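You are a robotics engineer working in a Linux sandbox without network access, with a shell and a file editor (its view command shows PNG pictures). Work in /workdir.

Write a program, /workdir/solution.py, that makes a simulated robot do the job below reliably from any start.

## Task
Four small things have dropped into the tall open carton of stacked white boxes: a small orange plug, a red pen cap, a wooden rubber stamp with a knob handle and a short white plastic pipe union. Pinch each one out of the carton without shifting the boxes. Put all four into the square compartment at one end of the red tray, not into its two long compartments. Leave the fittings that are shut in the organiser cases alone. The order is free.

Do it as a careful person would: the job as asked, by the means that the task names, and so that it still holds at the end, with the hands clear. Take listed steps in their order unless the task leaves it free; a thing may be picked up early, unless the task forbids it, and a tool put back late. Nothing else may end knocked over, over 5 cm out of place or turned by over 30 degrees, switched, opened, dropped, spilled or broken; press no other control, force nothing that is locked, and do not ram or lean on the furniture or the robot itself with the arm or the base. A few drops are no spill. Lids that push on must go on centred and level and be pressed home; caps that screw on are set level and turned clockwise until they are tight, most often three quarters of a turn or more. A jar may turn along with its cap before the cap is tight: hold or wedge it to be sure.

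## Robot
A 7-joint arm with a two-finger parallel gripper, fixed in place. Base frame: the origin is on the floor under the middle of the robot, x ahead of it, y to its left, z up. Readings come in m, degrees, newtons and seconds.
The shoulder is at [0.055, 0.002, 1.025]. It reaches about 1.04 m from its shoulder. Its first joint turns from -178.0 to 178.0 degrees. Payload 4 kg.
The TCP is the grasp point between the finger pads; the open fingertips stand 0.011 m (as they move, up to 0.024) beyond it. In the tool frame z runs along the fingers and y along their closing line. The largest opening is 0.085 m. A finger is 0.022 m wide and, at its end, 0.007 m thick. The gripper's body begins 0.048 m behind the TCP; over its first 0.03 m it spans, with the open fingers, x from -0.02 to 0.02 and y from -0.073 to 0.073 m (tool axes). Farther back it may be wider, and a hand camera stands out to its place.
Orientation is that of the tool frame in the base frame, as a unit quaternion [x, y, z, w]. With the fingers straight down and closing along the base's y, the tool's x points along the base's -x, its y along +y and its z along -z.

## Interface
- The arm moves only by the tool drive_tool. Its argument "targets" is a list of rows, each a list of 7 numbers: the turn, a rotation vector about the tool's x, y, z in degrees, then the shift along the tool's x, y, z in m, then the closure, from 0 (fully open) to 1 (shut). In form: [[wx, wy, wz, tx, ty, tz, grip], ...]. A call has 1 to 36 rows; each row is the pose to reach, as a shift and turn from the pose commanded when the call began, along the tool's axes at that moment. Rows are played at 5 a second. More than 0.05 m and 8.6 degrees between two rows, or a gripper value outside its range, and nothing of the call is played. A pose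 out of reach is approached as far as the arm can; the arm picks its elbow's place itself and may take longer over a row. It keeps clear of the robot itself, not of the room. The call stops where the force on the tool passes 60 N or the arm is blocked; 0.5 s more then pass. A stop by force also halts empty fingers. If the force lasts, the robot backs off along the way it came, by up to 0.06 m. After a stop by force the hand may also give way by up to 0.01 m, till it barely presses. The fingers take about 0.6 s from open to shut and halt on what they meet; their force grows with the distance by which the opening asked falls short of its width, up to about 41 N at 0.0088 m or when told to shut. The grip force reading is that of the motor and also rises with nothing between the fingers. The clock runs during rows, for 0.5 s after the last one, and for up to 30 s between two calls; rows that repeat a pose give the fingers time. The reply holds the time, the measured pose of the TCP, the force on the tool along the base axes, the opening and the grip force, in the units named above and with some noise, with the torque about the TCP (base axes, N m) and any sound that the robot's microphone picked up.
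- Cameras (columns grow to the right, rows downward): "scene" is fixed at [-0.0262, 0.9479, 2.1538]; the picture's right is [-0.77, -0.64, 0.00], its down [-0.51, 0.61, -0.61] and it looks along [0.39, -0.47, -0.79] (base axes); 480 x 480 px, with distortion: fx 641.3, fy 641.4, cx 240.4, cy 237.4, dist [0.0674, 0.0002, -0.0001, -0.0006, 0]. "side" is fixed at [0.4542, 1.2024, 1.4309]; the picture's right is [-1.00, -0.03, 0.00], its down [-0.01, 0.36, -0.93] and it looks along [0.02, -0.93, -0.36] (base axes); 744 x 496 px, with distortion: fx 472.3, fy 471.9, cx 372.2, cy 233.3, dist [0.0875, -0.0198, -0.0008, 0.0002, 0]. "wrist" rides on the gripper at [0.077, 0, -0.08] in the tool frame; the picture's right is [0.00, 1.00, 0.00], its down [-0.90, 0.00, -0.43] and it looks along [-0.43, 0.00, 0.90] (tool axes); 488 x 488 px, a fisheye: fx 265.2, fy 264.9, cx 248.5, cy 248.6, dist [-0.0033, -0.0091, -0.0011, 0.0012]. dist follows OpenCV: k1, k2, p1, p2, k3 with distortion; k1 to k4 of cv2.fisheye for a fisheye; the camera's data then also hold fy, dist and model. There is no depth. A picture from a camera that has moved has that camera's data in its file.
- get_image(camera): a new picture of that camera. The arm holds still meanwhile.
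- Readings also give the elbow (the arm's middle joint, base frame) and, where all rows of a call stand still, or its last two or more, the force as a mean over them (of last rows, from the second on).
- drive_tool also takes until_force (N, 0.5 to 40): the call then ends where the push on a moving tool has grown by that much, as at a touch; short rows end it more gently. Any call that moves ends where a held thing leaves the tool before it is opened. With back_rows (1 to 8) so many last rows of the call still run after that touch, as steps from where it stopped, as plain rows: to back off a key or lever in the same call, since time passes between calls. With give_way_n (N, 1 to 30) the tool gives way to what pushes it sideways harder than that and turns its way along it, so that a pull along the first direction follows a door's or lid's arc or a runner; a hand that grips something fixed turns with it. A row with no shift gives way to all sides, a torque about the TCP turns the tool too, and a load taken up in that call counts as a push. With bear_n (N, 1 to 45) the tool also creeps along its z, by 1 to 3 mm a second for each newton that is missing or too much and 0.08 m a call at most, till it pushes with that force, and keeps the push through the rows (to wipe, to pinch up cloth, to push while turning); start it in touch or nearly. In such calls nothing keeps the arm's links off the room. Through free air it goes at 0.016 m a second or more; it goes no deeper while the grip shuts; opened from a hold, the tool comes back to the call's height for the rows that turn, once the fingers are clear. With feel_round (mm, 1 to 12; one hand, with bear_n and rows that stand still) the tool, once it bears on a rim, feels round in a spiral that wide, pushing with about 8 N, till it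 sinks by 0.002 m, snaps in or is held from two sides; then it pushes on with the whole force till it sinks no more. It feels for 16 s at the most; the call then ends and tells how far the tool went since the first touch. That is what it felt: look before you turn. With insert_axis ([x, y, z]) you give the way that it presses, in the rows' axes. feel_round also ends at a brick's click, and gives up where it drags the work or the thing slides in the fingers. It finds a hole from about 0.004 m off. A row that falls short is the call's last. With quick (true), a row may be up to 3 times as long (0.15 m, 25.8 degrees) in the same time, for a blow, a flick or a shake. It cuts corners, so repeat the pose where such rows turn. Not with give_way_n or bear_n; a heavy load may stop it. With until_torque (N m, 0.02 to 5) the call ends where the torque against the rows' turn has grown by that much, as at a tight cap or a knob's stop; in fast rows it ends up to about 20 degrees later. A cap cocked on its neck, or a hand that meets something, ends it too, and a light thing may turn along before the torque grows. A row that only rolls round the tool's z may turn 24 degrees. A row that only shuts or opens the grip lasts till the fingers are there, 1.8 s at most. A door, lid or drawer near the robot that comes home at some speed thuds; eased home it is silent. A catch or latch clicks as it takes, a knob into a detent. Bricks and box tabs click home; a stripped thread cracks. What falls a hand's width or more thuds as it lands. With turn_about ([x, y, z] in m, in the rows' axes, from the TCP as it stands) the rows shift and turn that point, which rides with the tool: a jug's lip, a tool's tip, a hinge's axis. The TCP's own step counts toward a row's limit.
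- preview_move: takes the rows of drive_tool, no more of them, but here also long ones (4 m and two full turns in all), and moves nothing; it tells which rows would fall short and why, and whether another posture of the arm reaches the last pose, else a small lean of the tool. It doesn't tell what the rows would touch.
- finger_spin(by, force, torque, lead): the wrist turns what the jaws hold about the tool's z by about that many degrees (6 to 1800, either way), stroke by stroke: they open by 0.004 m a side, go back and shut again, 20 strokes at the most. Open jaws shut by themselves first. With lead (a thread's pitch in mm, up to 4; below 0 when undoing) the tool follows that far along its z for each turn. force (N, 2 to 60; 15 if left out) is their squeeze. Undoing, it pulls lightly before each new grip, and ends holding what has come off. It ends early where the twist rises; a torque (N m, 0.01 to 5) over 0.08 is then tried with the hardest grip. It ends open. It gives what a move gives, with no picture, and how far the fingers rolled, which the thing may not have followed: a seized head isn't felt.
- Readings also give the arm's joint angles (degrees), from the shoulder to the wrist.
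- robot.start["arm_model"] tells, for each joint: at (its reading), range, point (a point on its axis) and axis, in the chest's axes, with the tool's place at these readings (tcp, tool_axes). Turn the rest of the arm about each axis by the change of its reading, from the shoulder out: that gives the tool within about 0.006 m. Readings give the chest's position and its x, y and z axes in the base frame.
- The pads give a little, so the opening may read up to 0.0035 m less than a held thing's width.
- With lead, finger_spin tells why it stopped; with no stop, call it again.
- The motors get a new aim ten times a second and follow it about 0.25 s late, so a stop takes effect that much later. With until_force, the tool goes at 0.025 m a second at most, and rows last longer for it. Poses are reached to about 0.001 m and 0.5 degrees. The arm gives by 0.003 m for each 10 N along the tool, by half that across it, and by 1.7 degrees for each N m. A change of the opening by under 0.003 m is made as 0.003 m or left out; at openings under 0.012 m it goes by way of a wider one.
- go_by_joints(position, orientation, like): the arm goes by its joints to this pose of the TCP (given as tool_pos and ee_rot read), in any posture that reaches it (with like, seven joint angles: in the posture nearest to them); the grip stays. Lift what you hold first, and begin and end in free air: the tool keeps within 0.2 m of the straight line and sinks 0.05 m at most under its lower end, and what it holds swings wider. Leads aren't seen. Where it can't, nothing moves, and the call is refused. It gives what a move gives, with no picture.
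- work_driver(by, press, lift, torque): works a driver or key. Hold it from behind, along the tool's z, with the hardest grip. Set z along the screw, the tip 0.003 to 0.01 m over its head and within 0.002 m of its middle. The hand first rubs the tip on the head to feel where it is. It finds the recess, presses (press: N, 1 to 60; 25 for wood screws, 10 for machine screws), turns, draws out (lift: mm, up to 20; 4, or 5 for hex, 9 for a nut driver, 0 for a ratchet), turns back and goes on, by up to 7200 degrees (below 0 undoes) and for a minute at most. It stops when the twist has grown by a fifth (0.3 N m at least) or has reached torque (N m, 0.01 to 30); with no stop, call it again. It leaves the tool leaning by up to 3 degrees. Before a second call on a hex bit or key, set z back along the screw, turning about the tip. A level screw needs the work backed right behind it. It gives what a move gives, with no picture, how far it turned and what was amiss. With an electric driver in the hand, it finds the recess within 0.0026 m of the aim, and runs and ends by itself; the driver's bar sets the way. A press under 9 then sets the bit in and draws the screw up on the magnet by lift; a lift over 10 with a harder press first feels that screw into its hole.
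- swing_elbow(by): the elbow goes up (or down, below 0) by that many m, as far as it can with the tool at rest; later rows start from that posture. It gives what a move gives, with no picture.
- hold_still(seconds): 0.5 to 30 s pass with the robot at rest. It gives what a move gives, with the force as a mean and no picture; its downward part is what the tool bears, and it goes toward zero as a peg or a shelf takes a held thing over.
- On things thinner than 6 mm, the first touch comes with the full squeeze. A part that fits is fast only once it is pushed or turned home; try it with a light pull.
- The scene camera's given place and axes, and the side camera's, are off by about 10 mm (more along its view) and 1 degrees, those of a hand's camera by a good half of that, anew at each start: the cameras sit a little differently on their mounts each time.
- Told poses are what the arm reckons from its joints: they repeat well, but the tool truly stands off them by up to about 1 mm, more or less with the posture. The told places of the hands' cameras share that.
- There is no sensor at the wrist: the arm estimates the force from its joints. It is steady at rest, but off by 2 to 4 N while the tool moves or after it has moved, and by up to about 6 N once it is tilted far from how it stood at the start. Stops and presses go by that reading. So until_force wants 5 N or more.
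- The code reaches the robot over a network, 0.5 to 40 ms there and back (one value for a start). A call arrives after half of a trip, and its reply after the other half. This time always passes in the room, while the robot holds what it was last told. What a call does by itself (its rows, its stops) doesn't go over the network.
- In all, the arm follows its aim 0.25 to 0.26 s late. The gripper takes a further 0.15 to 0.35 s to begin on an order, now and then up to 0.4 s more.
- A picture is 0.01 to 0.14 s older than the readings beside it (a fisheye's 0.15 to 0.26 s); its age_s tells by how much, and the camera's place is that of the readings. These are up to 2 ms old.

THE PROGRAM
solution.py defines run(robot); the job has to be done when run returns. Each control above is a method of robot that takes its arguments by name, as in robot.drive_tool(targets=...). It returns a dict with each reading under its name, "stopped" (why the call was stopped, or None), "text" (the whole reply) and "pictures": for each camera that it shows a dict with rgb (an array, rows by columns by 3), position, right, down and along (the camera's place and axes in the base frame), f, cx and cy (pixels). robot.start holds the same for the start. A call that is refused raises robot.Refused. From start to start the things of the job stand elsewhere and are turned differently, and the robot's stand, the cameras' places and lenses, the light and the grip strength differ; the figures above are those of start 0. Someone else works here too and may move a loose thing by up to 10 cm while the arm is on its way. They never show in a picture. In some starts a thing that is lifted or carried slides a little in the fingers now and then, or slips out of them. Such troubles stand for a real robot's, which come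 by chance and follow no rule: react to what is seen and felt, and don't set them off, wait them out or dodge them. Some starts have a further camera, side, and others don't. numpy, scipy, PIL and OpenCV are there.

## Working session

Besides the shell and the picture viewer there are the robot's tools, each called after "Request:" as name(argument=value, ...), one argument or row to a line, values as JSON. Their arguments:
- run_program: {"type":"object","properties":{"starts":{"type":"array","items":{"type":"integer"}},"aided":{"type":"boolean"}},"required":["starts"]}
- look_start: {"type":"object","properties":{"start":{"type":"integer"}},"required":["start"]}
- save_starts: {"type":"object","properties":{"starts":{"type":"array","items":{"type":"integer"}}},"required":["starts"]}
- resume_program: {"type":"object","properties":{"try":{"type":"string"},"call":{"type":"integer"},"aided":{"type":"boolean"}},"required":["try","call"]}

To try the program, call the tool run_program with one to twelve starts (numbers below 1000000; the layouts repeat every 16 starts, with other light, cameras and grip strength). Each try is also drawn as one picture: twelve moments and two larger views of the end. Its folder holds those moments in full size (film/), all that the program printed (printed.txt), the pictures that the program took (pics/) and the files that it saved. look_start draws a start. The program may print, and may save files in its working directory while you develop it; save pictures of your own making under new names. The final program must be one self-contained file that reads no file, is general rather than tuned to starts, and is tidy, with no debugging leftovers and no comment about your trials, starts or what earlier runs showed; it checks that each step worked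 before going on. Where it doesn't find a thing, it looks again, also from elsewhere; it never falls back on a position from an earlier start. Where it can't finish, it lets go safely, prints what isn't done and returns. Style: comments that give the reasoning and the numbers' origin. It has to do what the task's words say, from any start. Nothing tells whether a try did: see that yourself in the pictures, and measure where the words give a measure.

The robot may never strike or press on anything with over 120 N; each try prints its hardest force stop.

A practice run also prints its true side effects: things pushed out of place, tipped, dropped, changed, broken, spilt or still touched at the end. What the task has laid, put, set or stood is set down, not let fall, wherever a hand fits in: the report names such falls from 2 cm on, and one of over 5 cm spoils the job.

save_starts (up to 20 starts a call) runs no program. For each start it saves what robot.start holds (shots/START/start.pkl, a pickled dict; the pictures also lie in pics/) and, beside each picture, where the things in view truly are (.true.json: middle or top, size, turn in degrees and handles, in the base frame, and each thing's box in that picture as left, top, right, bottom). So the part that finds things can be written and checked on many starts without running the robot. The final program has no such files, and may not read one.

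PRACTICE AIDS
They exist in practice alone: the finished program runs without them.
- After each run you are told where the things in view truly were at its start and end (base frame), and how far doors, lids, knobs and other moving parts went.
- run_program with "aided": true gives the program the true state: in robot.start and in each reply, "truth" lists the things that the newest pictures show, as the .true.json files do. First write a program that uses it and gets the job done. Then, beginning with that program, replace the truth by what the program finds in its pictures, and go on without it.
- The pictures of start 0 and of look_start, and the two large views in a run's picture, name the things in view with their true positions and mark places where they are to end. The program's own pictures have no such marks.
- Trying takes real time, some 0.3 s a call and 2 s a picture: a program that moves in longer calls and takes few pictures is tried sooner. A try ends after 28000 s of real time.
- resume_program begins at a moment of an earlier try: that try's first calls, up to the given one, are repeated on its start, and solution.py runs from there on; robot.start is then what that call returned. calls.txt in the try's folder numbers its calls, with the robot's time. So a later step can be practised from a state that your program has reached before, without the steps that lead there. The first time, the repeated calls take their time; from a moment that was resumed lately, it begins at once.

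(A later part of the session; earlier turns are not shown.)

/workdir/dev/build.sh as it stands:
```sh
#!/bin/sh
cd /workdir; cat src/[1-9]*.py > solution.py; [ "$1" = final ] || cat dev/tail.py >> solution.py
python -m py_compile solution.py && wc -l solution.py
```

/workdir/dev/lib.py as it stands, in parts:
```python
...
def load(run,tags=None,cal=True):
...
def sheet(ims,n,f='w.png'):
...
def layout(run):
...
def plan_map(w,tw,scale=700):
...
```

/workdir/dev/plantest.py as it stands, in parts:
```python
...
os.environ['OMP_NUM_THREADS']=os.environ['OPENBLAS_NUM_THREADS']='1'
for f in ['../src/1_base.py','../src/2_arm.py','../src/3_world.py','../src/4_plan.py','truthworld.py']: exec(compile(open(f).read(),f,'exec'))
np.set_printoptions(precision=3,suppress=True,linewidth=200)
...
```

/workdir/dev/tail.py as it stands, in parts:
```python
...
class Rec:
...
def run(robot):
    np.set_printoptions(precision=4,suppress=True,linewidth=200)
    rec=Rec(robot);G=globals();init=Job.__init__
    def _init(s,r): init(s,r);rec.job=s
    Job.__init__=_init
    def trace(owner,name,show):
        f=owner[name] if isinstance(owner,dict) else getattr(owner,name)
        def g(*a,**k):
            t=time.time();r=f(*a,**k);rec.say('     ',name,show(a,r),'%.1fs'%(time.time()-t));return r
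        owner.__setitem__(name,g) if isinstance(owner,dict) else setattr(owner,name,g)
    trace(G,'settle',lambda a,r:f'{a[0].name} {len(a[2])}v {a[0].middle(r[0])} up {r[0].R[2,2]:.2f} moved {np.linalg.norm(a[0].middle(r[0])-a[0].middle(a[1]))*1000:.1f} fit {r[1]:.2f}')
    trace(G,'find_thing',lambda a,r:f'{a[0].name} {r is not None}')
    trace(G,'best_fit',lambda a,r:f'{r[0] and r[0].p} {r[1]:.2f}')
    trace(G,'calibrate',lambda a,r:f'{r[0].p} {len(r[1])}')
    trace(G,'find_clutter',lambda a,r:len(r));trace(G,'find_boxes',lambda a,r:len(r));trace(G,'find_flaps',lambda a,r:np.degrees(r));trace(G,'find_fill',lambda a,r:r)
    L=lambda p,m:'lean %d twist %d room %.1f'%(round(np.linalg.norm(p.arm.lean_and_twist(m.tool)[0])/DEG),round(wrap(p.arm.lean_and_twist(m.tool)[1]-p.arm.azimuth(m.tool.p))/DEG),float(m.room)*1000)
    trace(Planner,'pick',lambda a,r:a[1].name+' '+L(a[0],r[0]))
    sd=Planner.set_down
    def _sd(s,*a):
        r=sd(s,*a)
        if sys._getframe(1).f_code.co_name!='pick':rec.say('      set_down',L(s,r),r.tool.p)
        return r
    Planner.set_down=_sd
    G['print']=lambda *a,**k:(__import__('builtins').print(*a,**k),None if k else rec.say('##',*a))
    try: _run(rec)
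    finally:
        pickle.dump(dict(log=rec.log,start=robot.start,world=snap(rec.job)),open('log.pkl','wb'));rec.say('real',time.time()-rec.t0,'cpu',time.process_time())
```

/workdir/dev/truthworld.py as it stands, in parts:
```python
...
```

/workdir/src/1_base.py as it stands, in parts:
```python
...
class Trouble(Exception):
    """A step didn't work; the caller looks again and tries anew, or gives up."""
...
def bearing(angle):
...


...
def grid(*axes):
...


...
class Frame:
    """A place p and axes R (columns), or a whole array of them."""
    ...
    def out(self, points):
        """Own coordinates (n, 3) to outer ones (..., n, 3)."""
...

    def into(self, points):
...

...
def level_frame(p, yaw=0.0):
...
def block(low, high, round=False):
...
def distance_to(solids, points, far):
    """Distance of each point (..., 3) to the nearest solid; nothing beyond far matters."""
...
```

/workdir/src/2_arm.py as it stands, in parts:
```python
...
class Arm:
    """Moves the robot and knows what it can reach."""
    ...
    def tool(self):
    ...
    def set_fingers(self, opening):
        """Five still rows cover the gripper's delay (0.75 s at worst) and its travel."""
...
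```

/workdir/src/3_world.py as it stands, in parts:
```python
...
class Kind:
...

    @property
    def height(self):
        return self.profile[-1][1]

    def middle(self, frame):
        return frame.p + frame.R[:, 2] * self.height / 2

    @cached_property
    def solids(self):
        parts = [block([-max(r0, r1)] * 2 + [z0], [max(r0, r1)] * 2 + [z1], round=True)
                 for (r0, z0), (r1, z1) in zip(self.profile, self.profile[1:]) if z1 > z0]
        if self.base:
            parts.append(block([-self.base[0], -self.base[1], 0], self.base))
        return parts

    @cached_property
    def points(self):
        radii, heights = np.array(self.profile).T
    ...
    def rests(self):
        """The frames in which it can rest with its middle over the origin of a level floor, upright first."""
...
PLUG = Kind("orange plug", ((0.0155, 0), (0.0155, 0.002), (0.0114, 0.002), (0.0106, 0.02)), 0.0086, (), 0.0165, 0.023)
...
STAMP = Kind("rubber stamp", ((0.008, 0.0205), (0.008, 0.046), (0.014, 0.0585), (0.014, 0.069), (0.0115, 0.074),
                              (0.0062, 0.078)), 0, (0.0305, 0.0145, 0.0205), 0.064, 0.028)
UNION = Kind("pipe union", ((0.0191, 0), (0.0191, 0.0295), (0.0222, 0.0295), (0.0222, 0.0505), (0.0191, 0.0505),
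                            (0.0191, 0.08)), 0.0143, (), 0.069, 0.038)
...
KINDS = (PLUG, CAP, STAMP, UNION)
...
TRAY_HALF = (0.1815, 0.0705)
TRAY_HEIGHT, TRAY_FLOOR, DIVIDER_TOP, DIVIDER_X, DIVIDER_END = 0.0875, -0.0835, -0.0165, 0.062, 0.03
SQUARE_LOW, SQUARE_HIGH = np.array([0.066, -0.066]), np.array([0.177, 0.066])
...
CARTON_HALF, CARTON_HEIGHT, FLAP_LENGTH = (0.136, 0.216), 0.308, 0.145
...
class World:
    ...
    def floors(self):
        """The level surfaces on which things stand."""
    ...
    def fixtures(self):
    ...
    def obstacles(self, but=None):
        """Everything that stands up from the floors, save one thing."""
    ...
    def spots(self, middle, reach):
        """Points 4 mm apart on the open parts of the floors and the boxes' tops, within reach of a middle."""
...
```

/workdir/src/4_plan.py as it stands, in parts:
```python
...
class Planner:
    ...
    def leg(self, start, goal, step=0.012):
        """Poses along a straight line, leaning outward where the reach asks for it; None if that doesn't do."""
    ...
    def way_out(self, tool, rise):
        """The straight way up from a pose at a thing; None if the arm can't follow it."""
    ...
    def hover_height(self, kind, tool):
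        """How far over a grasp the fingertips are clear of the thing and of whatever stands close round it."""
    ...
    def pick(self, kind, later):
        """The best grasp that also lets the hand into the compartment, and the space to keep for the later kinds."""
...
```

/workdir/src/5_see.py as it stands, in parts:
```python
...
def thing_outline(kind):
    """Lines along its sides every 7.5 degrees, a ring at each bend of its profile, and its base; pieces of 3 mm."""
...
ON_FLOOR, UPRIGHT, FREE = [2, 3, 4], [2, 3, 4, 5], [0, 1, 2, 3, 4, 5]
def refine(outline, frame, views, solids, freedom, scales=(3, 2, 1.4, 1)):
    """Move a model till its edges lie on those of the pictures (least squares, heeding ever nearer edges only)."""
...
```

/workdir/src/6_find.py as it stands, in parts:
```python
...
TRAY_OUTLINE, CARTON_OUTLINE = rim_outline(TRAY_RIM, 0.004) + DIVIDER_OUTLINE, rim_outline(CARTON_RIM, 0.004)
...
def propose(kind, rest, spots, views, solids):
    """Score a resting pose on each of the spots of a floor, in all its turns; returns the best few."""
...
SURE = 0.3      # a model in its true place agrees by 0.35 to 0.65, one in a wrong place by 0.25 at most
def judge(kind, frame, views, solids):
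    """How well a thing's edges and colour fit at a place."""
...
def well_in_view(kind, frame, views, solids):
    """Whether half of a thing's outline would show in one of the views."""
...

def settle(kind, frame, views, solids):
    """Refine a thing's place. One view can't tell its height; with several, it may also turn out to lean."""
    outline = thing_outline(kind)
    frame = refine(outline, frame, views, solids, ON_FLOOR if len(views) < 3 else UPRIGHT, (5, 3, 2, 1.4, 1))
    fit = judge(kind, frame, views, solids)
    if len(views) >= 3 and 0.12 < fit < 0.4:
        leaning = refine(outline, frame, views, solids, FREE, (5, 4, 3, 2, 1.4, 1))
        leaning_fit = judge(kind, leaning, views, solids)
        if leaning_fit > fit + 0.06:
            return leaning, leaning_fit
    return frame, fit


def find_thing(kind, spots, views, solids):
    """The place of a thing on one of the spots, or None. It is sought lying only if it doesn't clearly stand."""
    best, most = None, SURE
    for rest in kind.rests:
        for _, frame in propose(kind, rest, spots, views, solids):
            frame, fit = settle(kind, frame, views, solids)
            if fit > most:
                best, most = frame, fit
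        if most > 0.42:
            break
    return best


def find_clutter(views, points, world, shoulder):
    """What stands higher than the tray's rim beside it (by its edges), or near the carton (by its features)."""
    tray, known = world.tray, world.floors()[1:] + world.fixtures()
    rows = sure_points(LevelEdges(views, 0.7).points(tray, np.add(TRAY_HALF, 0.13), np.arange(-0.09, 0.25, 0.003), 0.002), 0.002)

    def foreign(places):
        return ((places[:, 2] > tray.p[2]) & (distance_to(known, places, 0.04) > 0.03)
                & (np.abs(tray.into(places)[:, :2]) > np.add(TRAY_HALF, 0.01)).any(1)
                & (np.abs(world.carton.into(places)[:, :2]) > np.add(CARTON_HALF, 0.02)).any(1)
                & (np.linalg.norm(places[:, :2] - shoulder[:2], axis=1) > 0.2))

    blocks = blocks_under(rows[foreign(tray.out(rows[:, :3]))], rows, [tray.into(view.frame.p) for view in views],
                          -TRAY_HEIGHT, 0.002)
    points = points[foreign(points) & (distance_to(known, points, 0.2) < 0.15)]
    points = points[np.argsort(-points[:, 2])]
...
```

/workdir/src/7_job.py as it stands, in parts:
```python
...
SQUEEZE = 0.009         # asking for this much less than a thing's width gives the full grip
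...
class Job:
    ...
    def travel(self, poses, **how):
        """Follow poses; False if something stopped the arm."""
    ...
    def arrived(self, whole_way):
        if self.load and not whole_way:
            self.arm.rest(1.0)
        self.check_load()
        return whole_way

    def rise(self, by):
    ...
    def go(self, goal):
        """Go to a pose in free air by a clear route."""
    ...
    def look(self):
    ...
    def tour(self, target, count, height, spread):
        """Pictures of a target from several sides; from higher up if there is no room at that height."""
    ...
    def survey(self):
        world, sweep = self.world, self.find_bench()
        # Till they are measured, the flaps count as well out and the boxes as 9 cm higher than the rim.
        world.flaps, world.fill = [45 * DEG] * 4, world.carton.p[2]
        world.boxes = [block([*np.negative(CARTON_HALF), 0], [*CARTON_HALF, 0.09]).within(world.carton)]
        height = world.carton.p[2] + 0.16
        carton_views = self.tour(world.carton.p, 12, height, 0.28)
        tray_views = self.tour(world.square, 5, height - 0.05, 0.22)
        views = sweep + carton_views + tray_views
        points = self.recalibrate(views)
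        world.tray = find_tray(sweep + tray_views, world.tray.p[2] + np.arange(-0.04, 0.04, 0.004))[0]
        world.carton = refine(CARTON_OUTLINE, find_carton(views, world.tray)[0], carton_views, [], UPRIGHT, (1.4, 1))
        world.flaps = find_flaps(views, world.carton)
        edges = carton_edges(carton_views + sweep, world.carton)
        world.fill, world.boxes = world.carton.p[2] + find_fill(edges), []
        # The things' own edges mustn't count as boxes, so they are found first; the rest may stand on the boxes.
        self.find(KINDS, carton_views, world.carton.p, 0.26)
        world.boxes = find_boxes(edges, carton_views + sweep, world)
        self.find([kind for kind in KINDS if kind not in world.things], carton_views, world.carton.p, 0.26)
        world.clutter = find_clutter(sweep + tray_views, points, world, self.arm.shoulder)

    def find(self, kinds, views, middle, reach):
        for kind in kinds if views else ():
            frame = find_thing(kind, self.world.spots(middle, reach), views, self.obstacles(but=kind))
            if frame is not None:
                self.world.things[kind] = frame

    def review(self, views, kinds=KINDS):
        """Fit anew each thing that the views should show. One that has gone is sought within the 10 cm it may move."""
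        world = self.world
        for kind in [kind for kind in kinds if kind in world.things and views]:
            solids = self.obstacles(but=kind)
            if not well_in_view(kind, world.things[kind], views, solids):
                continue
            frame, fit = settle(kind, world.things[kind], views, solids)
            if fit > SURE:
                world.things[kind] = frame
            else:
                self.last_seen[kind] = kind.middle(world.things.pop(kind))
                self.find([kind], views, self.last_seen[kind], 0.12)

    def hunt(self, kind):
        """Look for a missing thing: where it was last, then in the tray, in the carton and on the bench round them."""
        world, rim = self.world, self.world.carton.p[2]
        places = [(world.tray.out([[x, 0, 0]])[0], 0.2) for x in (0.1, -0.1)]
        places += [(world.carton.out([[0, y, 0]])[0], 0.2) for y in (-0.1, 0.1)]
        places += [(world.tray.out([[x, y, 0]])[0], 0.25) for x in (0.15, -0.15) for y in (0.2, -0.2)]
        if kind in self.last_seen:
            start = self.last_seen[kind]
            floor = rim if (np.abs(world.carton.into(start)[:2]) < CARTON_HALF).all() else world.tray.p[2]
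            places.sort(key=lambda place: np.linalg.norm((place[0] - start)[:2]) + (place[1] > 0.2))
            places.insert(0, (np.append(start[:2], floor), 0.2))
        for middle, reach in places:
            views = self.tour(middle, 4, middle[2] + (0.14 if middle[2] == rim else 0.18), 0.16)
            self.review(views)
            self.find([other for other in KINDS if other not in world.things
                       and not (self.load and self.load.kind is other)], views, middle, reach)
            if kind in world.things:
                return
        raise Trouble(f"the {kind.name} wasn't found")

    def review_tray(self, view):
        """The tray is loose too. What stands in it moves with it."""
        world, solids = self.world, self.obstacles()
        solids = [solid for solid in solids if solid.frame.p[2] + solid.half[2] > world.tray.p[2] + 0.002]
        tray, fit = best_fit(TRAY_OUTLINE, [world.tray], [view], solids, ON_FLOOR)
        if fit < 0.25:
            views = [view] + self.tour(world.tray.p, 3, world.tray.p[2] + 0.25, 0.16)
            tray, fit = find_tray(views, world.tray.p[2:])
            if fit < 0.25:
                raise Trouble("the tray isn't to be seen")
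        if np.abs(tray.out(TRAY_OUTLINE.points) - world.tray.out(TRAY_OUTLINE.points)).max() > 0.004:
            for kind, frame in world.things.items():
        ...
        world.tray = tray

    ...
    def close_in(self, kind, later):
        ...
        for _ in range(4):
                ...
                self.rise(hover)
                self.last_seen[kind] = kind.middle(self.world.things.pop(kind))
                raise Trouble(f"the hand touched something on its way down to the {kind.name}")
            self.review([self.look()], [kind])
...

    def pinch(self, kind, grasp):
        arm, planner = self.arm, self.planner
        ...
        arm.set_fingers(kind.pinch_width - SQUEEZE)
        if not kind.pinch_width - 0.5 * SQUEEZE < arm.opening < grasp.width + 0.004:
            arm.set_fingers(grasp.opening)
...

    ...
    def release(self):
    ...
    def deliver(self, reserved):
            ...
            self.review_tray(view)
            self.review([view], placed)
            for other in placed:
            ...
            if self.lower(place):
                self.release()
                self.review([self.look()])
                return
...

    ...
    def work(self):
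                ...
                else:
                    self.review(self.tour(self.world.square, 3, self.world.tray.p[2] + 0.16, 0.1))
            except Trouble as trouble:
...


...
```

View /workdir/dev/w.png

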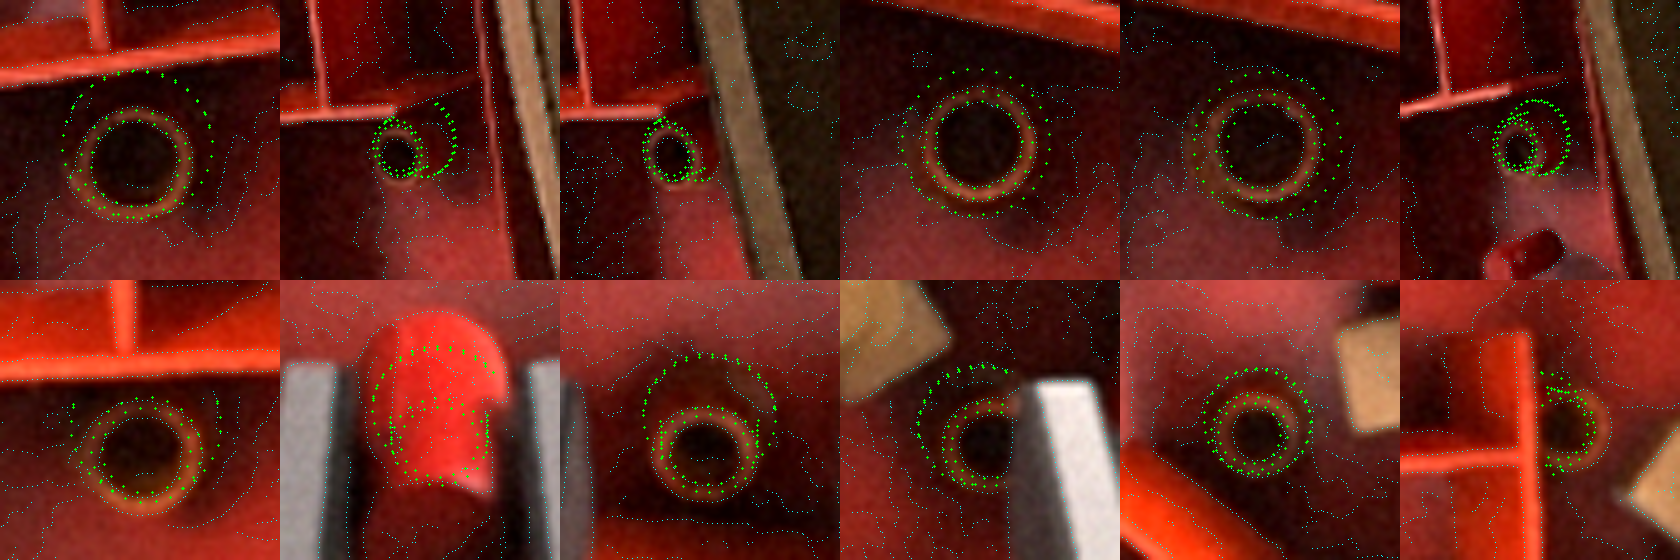

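```bash
cd /workdir && python - <<'EOF'
s=open('src/6_find.py').read()
s=s[:s.index("def settle(")]+'''def settle(kind, frame, views, solids):
    """Refine a thing's place. One view can't tell its height; with several, it may also turn out to lean."""
    outline, freedom = thing_outline(kind), ON_FLOOR if len(views) < 3 else UPRIGHT

    def better(old, start, freedom, scales, by):
        new = refine(outline, start, views, solids, freedom, scales)
        return max(old, (new, judge(kind, new, views, solids)), key=lambda item: item[1] + by * (item is old))

    best = better((frame, -1), frame, freedom, (5, 3, 2, 1.4, 1), 0)
    if 0.18 < best[1] < 0.45:
        # A thin wall has two edges, and the fit may have taken the one for the other.
        for aside in 0.0025 * bearing(np.arange(4) * np.pi / 2):
            best = better(best, Frame(best[0].p + [*aside, 0], best[0].R), freedom, (1.4, 1), 0.01)
    if 0.12 < best[1] < 0.4 and len(views) >= 3:
        best = better(best, best[0], FREE, (5, 4, 3, 2, 1.4, 1), 0.06)
    return best


def find_thing(kind, spots, views, solids):
    """A thing's best place on one of the spots, and its fit. It is sought lying only if it doesn't clearly stand."""
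    best = None, 0
    for rest in kind.rests:
        for _, frame in propose(kind, rest, spots, views, solids):
            if best[1] < 0.45:
                best = max(best, settle(kind, frame, views, solids), key=lambda item: item[1])
        if best[1] > 0.42:
            break
    return best


def find_clutter(points, world, shoulder):
    """A post under each measured point near the tray and the carton that is higher than the tray and not of them."""
    gap = distance_to(world.floors()[1:] + world.fixtures(), points, 0.2)
    points = points[(points[:, 2] > world.tray.p[2]) & (gap > 0.03) & (gap < 0.18)
                    & (np.abs(world.tray.into(points)[:, :2]) > np.add(TRAY_HALF, 0.02)).any(1)
                    & (np.abs(world.carton.into(points)[:, :2]) > np.add(CARTON_HALF, 0.02)).any(1)
                    & (np.linalg.norm(points[:, :2] - shoulder[:2], axis=1) > 0.2)]
    points = points[np.argsort(-points[:, 2])]
    return [block([x - 0.015, y - 0.015, world.bench], [x + 0.015, y + 0.015, z], round=True)
            for x, y, z in points[np.unique(points[:, :2] // 0.03, axis=0, return_index=True)[1]]]
'''
open('src/6_find.py','w').write(s)
s=open('src/7_job.py').read()
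s=s.replace("find_clutter(sweep + tray_views, points,","find_clutter(points,")
old=s[s.index("    def find(self"):s.index("    def hunt(")]
s=s.replace(old,'''    def find(self, kinds, views, middle, reach):
        for kind in kinds if views else ():
            frame, fit = find_thing(kind, self.world.spots(middle, reach), views, self.obstacles(but=kind))
            if fit > SURE:
                self.world.things[kind] = frame

    def review(self, views, middle, target=None):
        """Check the things near a middle that the views should show; the target is measured anew in any case."""
        world = self.world
        for kind, before in list(world.things.items()):
            solids, place = self.obstacles(but=kind), kind.middle(before)
            if not views or np.linalg.norm((place - middle)[:2]) > 0.2 or not well_in_view(kind, before, views, solids):
                continue
            frame, fit = settle(kind, before, views, solids)
            if fit < SURE:
                # Either it shows badly, or it has been moved, which is by 10 cm at most.
                other, other_fit = find_thing(kind, world.spots(place, 0.12), views, solids)
                if other_fit > max(SURE, fit + 0.12):
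                    frame = other
                elif fit < 0.2 or kind is target:
                    self.lose(kind)
                    continue
            # One view is good to 3 mm, which is no better than what is known of a thing that hasn't moved.
            if kind is target or len(views) > 2 or kind.shift(before, frame) > 0.005:
                world.things[kind] = frame

    def lose(self, kind):
        self.last_seen[kind] = kind.middle(self.world.things.pop(kind))

''')
s=s.replace("            self.review(views)\n","            self.review(views, middle)\n")
old=s[s.index("        if np.abs(tray.out(TRAY_OUTLINE"):s.index("    def pinch(")]
s=s.replace(old,'''        corners = np.c_[grid(*zip(SQUARE_LOW, SQUARE_HIGH)), np.zeros(4)]
        if np.linalg.norm(tray.out(corners) - world.tray.out(corners), axis=1).max() > 0.005:
            for kind, frame in world.things.items():
                if (np.abs(world.tray.into(kind.middle(frame))[:2]) < TRAY_HALF).all():
                    world.things[kind] = tray @ world.tray.inverse @ frame
            world.tray = tray

    # ------------------------------------------------------------------------------------------- handling

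    def close_in(self, kind, later):
        """Bring the open fingers round a thing, looking over it and again down there, for it may be moved meanwhile."""
        arm, planner, things = self.arm, self.planner, self.world.things

        def stays(place, within):
            self.review([self.look()], place.p, kind)
            return kind in things and kind.shift(place, things[kind]) < within

        for _ in range(4):
            if kind not in things:
                raise Trouble(f"the {kind.name} has gone from its place")
            grasp, reserved = planner.pick(kind, later)
            planned, hover = things[kind], planner.hover_height(kind, grasp.tool)
            if arm.opening > grasp.opening:
                arm.set_fingers(grasp.opening)
            self.go(planner.way_out(grasp.tool, hover)[-1])
            if abs(arm.opening - grasp.opening) > 0.002:
                arm.set_fingers(grasp.opening)
            if not stays(planned, 0.004):
                continue
            goal, seen = Frame(grasp.tool.p + kind.middle(things[kind]) - kind.middle(planned), grasp.tool.R), things[kind]
            if not self.travel(planner.leg(arm.tool, goal, 0.008), until_force=8):
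                self.rise(hover)
                self.lose(kind)
                raise Trouble(f"the hand touched something on its way down to the {kind.name}")
            if stays(seen, 0.005):
                return replace(grasp, tool=arm.tool), reserved
            self.rise(hover)
        raise Trouble(f"the {kind.name} doesn't stay put")

''')
s=s.replace('''        self.last_seen[kind] = kind.middle(self.world.things.pop(kind))
        arm.set_fingers(kind.pinch_width - SQUEEZE)''','''        self.lose(kind)
        arm.set_fingers(kind.pinch_width - SQUEEZE)''').replace("grasp.width + 0.004","grasp.width + 0.005")
s=s.replace("self.review([view], placed)","self.review([view], self.world.square)").replace('''                self.release()
                self.review([self.look()])''','''                self.release()
                self.review([self.look()], self.world.square)''').replace("self.review(self.tour(self.world.square, 3, self.world.tray.p[2] + 0.16, 0.1))","self.review(self.tour(self.world.square, 3, self.world.tray.p[2] + 0.16, 0.1), self.world.square)")
s=s.replace('''        if self.load and not whole_way:
            self.arm.rest(1.0)
''','''        if self.load and not whole_way and "left the tool" in self.arm.state["stopped"]:
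            self.arm.rest(1.0)
''')
open('src/7_job.py','w').write(s)
s=open('src/3_world.py').read()
s=s.replace('''    @cached_property
    def solids(self):
        parts = [block([-max''','''    def shift(self, first, second):
        """How far its ends, or a corner of its base, lie apart in two frames. A half turn changes nothing."""
        ends = np.array([[0, 0, 0], [0, 0, self.height], self.base or (0, 0, 0)])
        same = [ends, ends * [-1, -1, 1]] + [[0, 0, self.height] - ends] * (self is UNION)
        return min(np.linalg.norm(first.out(ends) - second.out(other), axis=1).max() for other in same)

    @cached_property
    def solids(self):
        parts = [block([-max''')
open('src/3_world.py','w').write(s)
s=open('dev/tail.py').read()
s=s.replace("{r is not None}","{r[1]:.2f}");open('dev/tail.py','w').write(s)
EOF
cd dev; cat > lying.py <<'EOF'
from lib import *
import collections
rng=np.random.default_rng(int(sys.argv[1]));res=collections.defaultdict(list);ims=[];t0=time.time()
for s in map(int,sys.argv[3:]):
    class R:start=pickle.load(open(f'../shots/{s}/start.pkl','rb'))
    arm=Arm(R);w0=layout(f'start{s}');im=plan_map(w0,w0)
    for n,k in enumerate(KINDS):
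      for place in('carton','tray','bench'):
        for rep in range(int(sys.argv[2])):
            w=layout(f'start{s}');pl=Planner(arm,w)
            for j,o in enumerate(KINDS[:n]):w.things[o]=w.tray@level_frame([*[(.1,.02),(.155,.045),(.135,-.045)][j],TRAY_FLOOR])
            del w.things[k];sp=w.spots((w.carton.p+w.tray.p)/2,.4);c=w.carton.into(sp);t=w.tray.into(sp)
            sp=sp[dict(carton=(sp[:,2]>1.1)&(sp[:,2]<1.16)&(c[:,1]<.03),tray=(np.abs(t[:,:2])<TRAY_HALF).all(1)&(t[:,0]<.06)&(sp[:,2]>.884),bench=(sp[:,2]<.883)&(c[:,0]<.14)&(c[:,0]>-.24)&(c[:,1]<-.22)&(c[:,1]>-.58))[place]]
            for _ in range(9999):
                ri=rng.integers(len(k.rests)) if k is PLUG else 1+(k is STAMP and rng.random()<.15)
                f=level_frame(sp[rng.integers(len(sp))],rng.uniform(0,7))@k.rests[ri]
                if distance_to(w.obstacles(),f.out(k.points),.01).min()>0:break
            w.things[k]=f
            try:g,_=pl.pick(k,[]);r=f'{float(g.room)*1000:.0f}'
            except Trouble as e:r='G' if 'grasp' in str(e) else 'R'
            res[k.name,place].append(r)
            for q in w.carton.into(f.out(k.points)):im[int((.3-q[1])*700),int((.4+q[0])*700)]={'G':(0,0,255),'R':(255,0,255)}.get(r,(0,255,0))
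    ims.append(im[250:])
for k in res:print(k,*res[k])
print(time.time()-t0);sheet(ims,4)
EOF
python lying.py 0 3 0 3 5 11
```

```text
('orange plug', 'carton') G 7 G 5 G 3 2 G G 9 G G
('orange plug', 'tray') G G G G 2 G G G G 7 7 G
('orange plug', 'bench') G G G G G G G G G 1 9 8
('red pen cap', 'carton') G G G G G G G 2 9 G G G
('red pen cap', 'tray') G G G G G G G G G G G G
('red pen cap', 'bench') G R G G G G G G G G G G
('rubber stamp', 'carton') G G 6 G G G 9 G 9 9 G G
('rubber stamp', 'tray') G G G G G G G G G G G G
('rubber stamp', 'bench') G G G G G G G G G G G G
('pipe union', 'carton') R G R R R R R G R R G R
('pipe union', 'tray') G G G G G G G G G G G G
('pipe union', 'bench') R G R G G G R R R G G R
90.31806206703186
```

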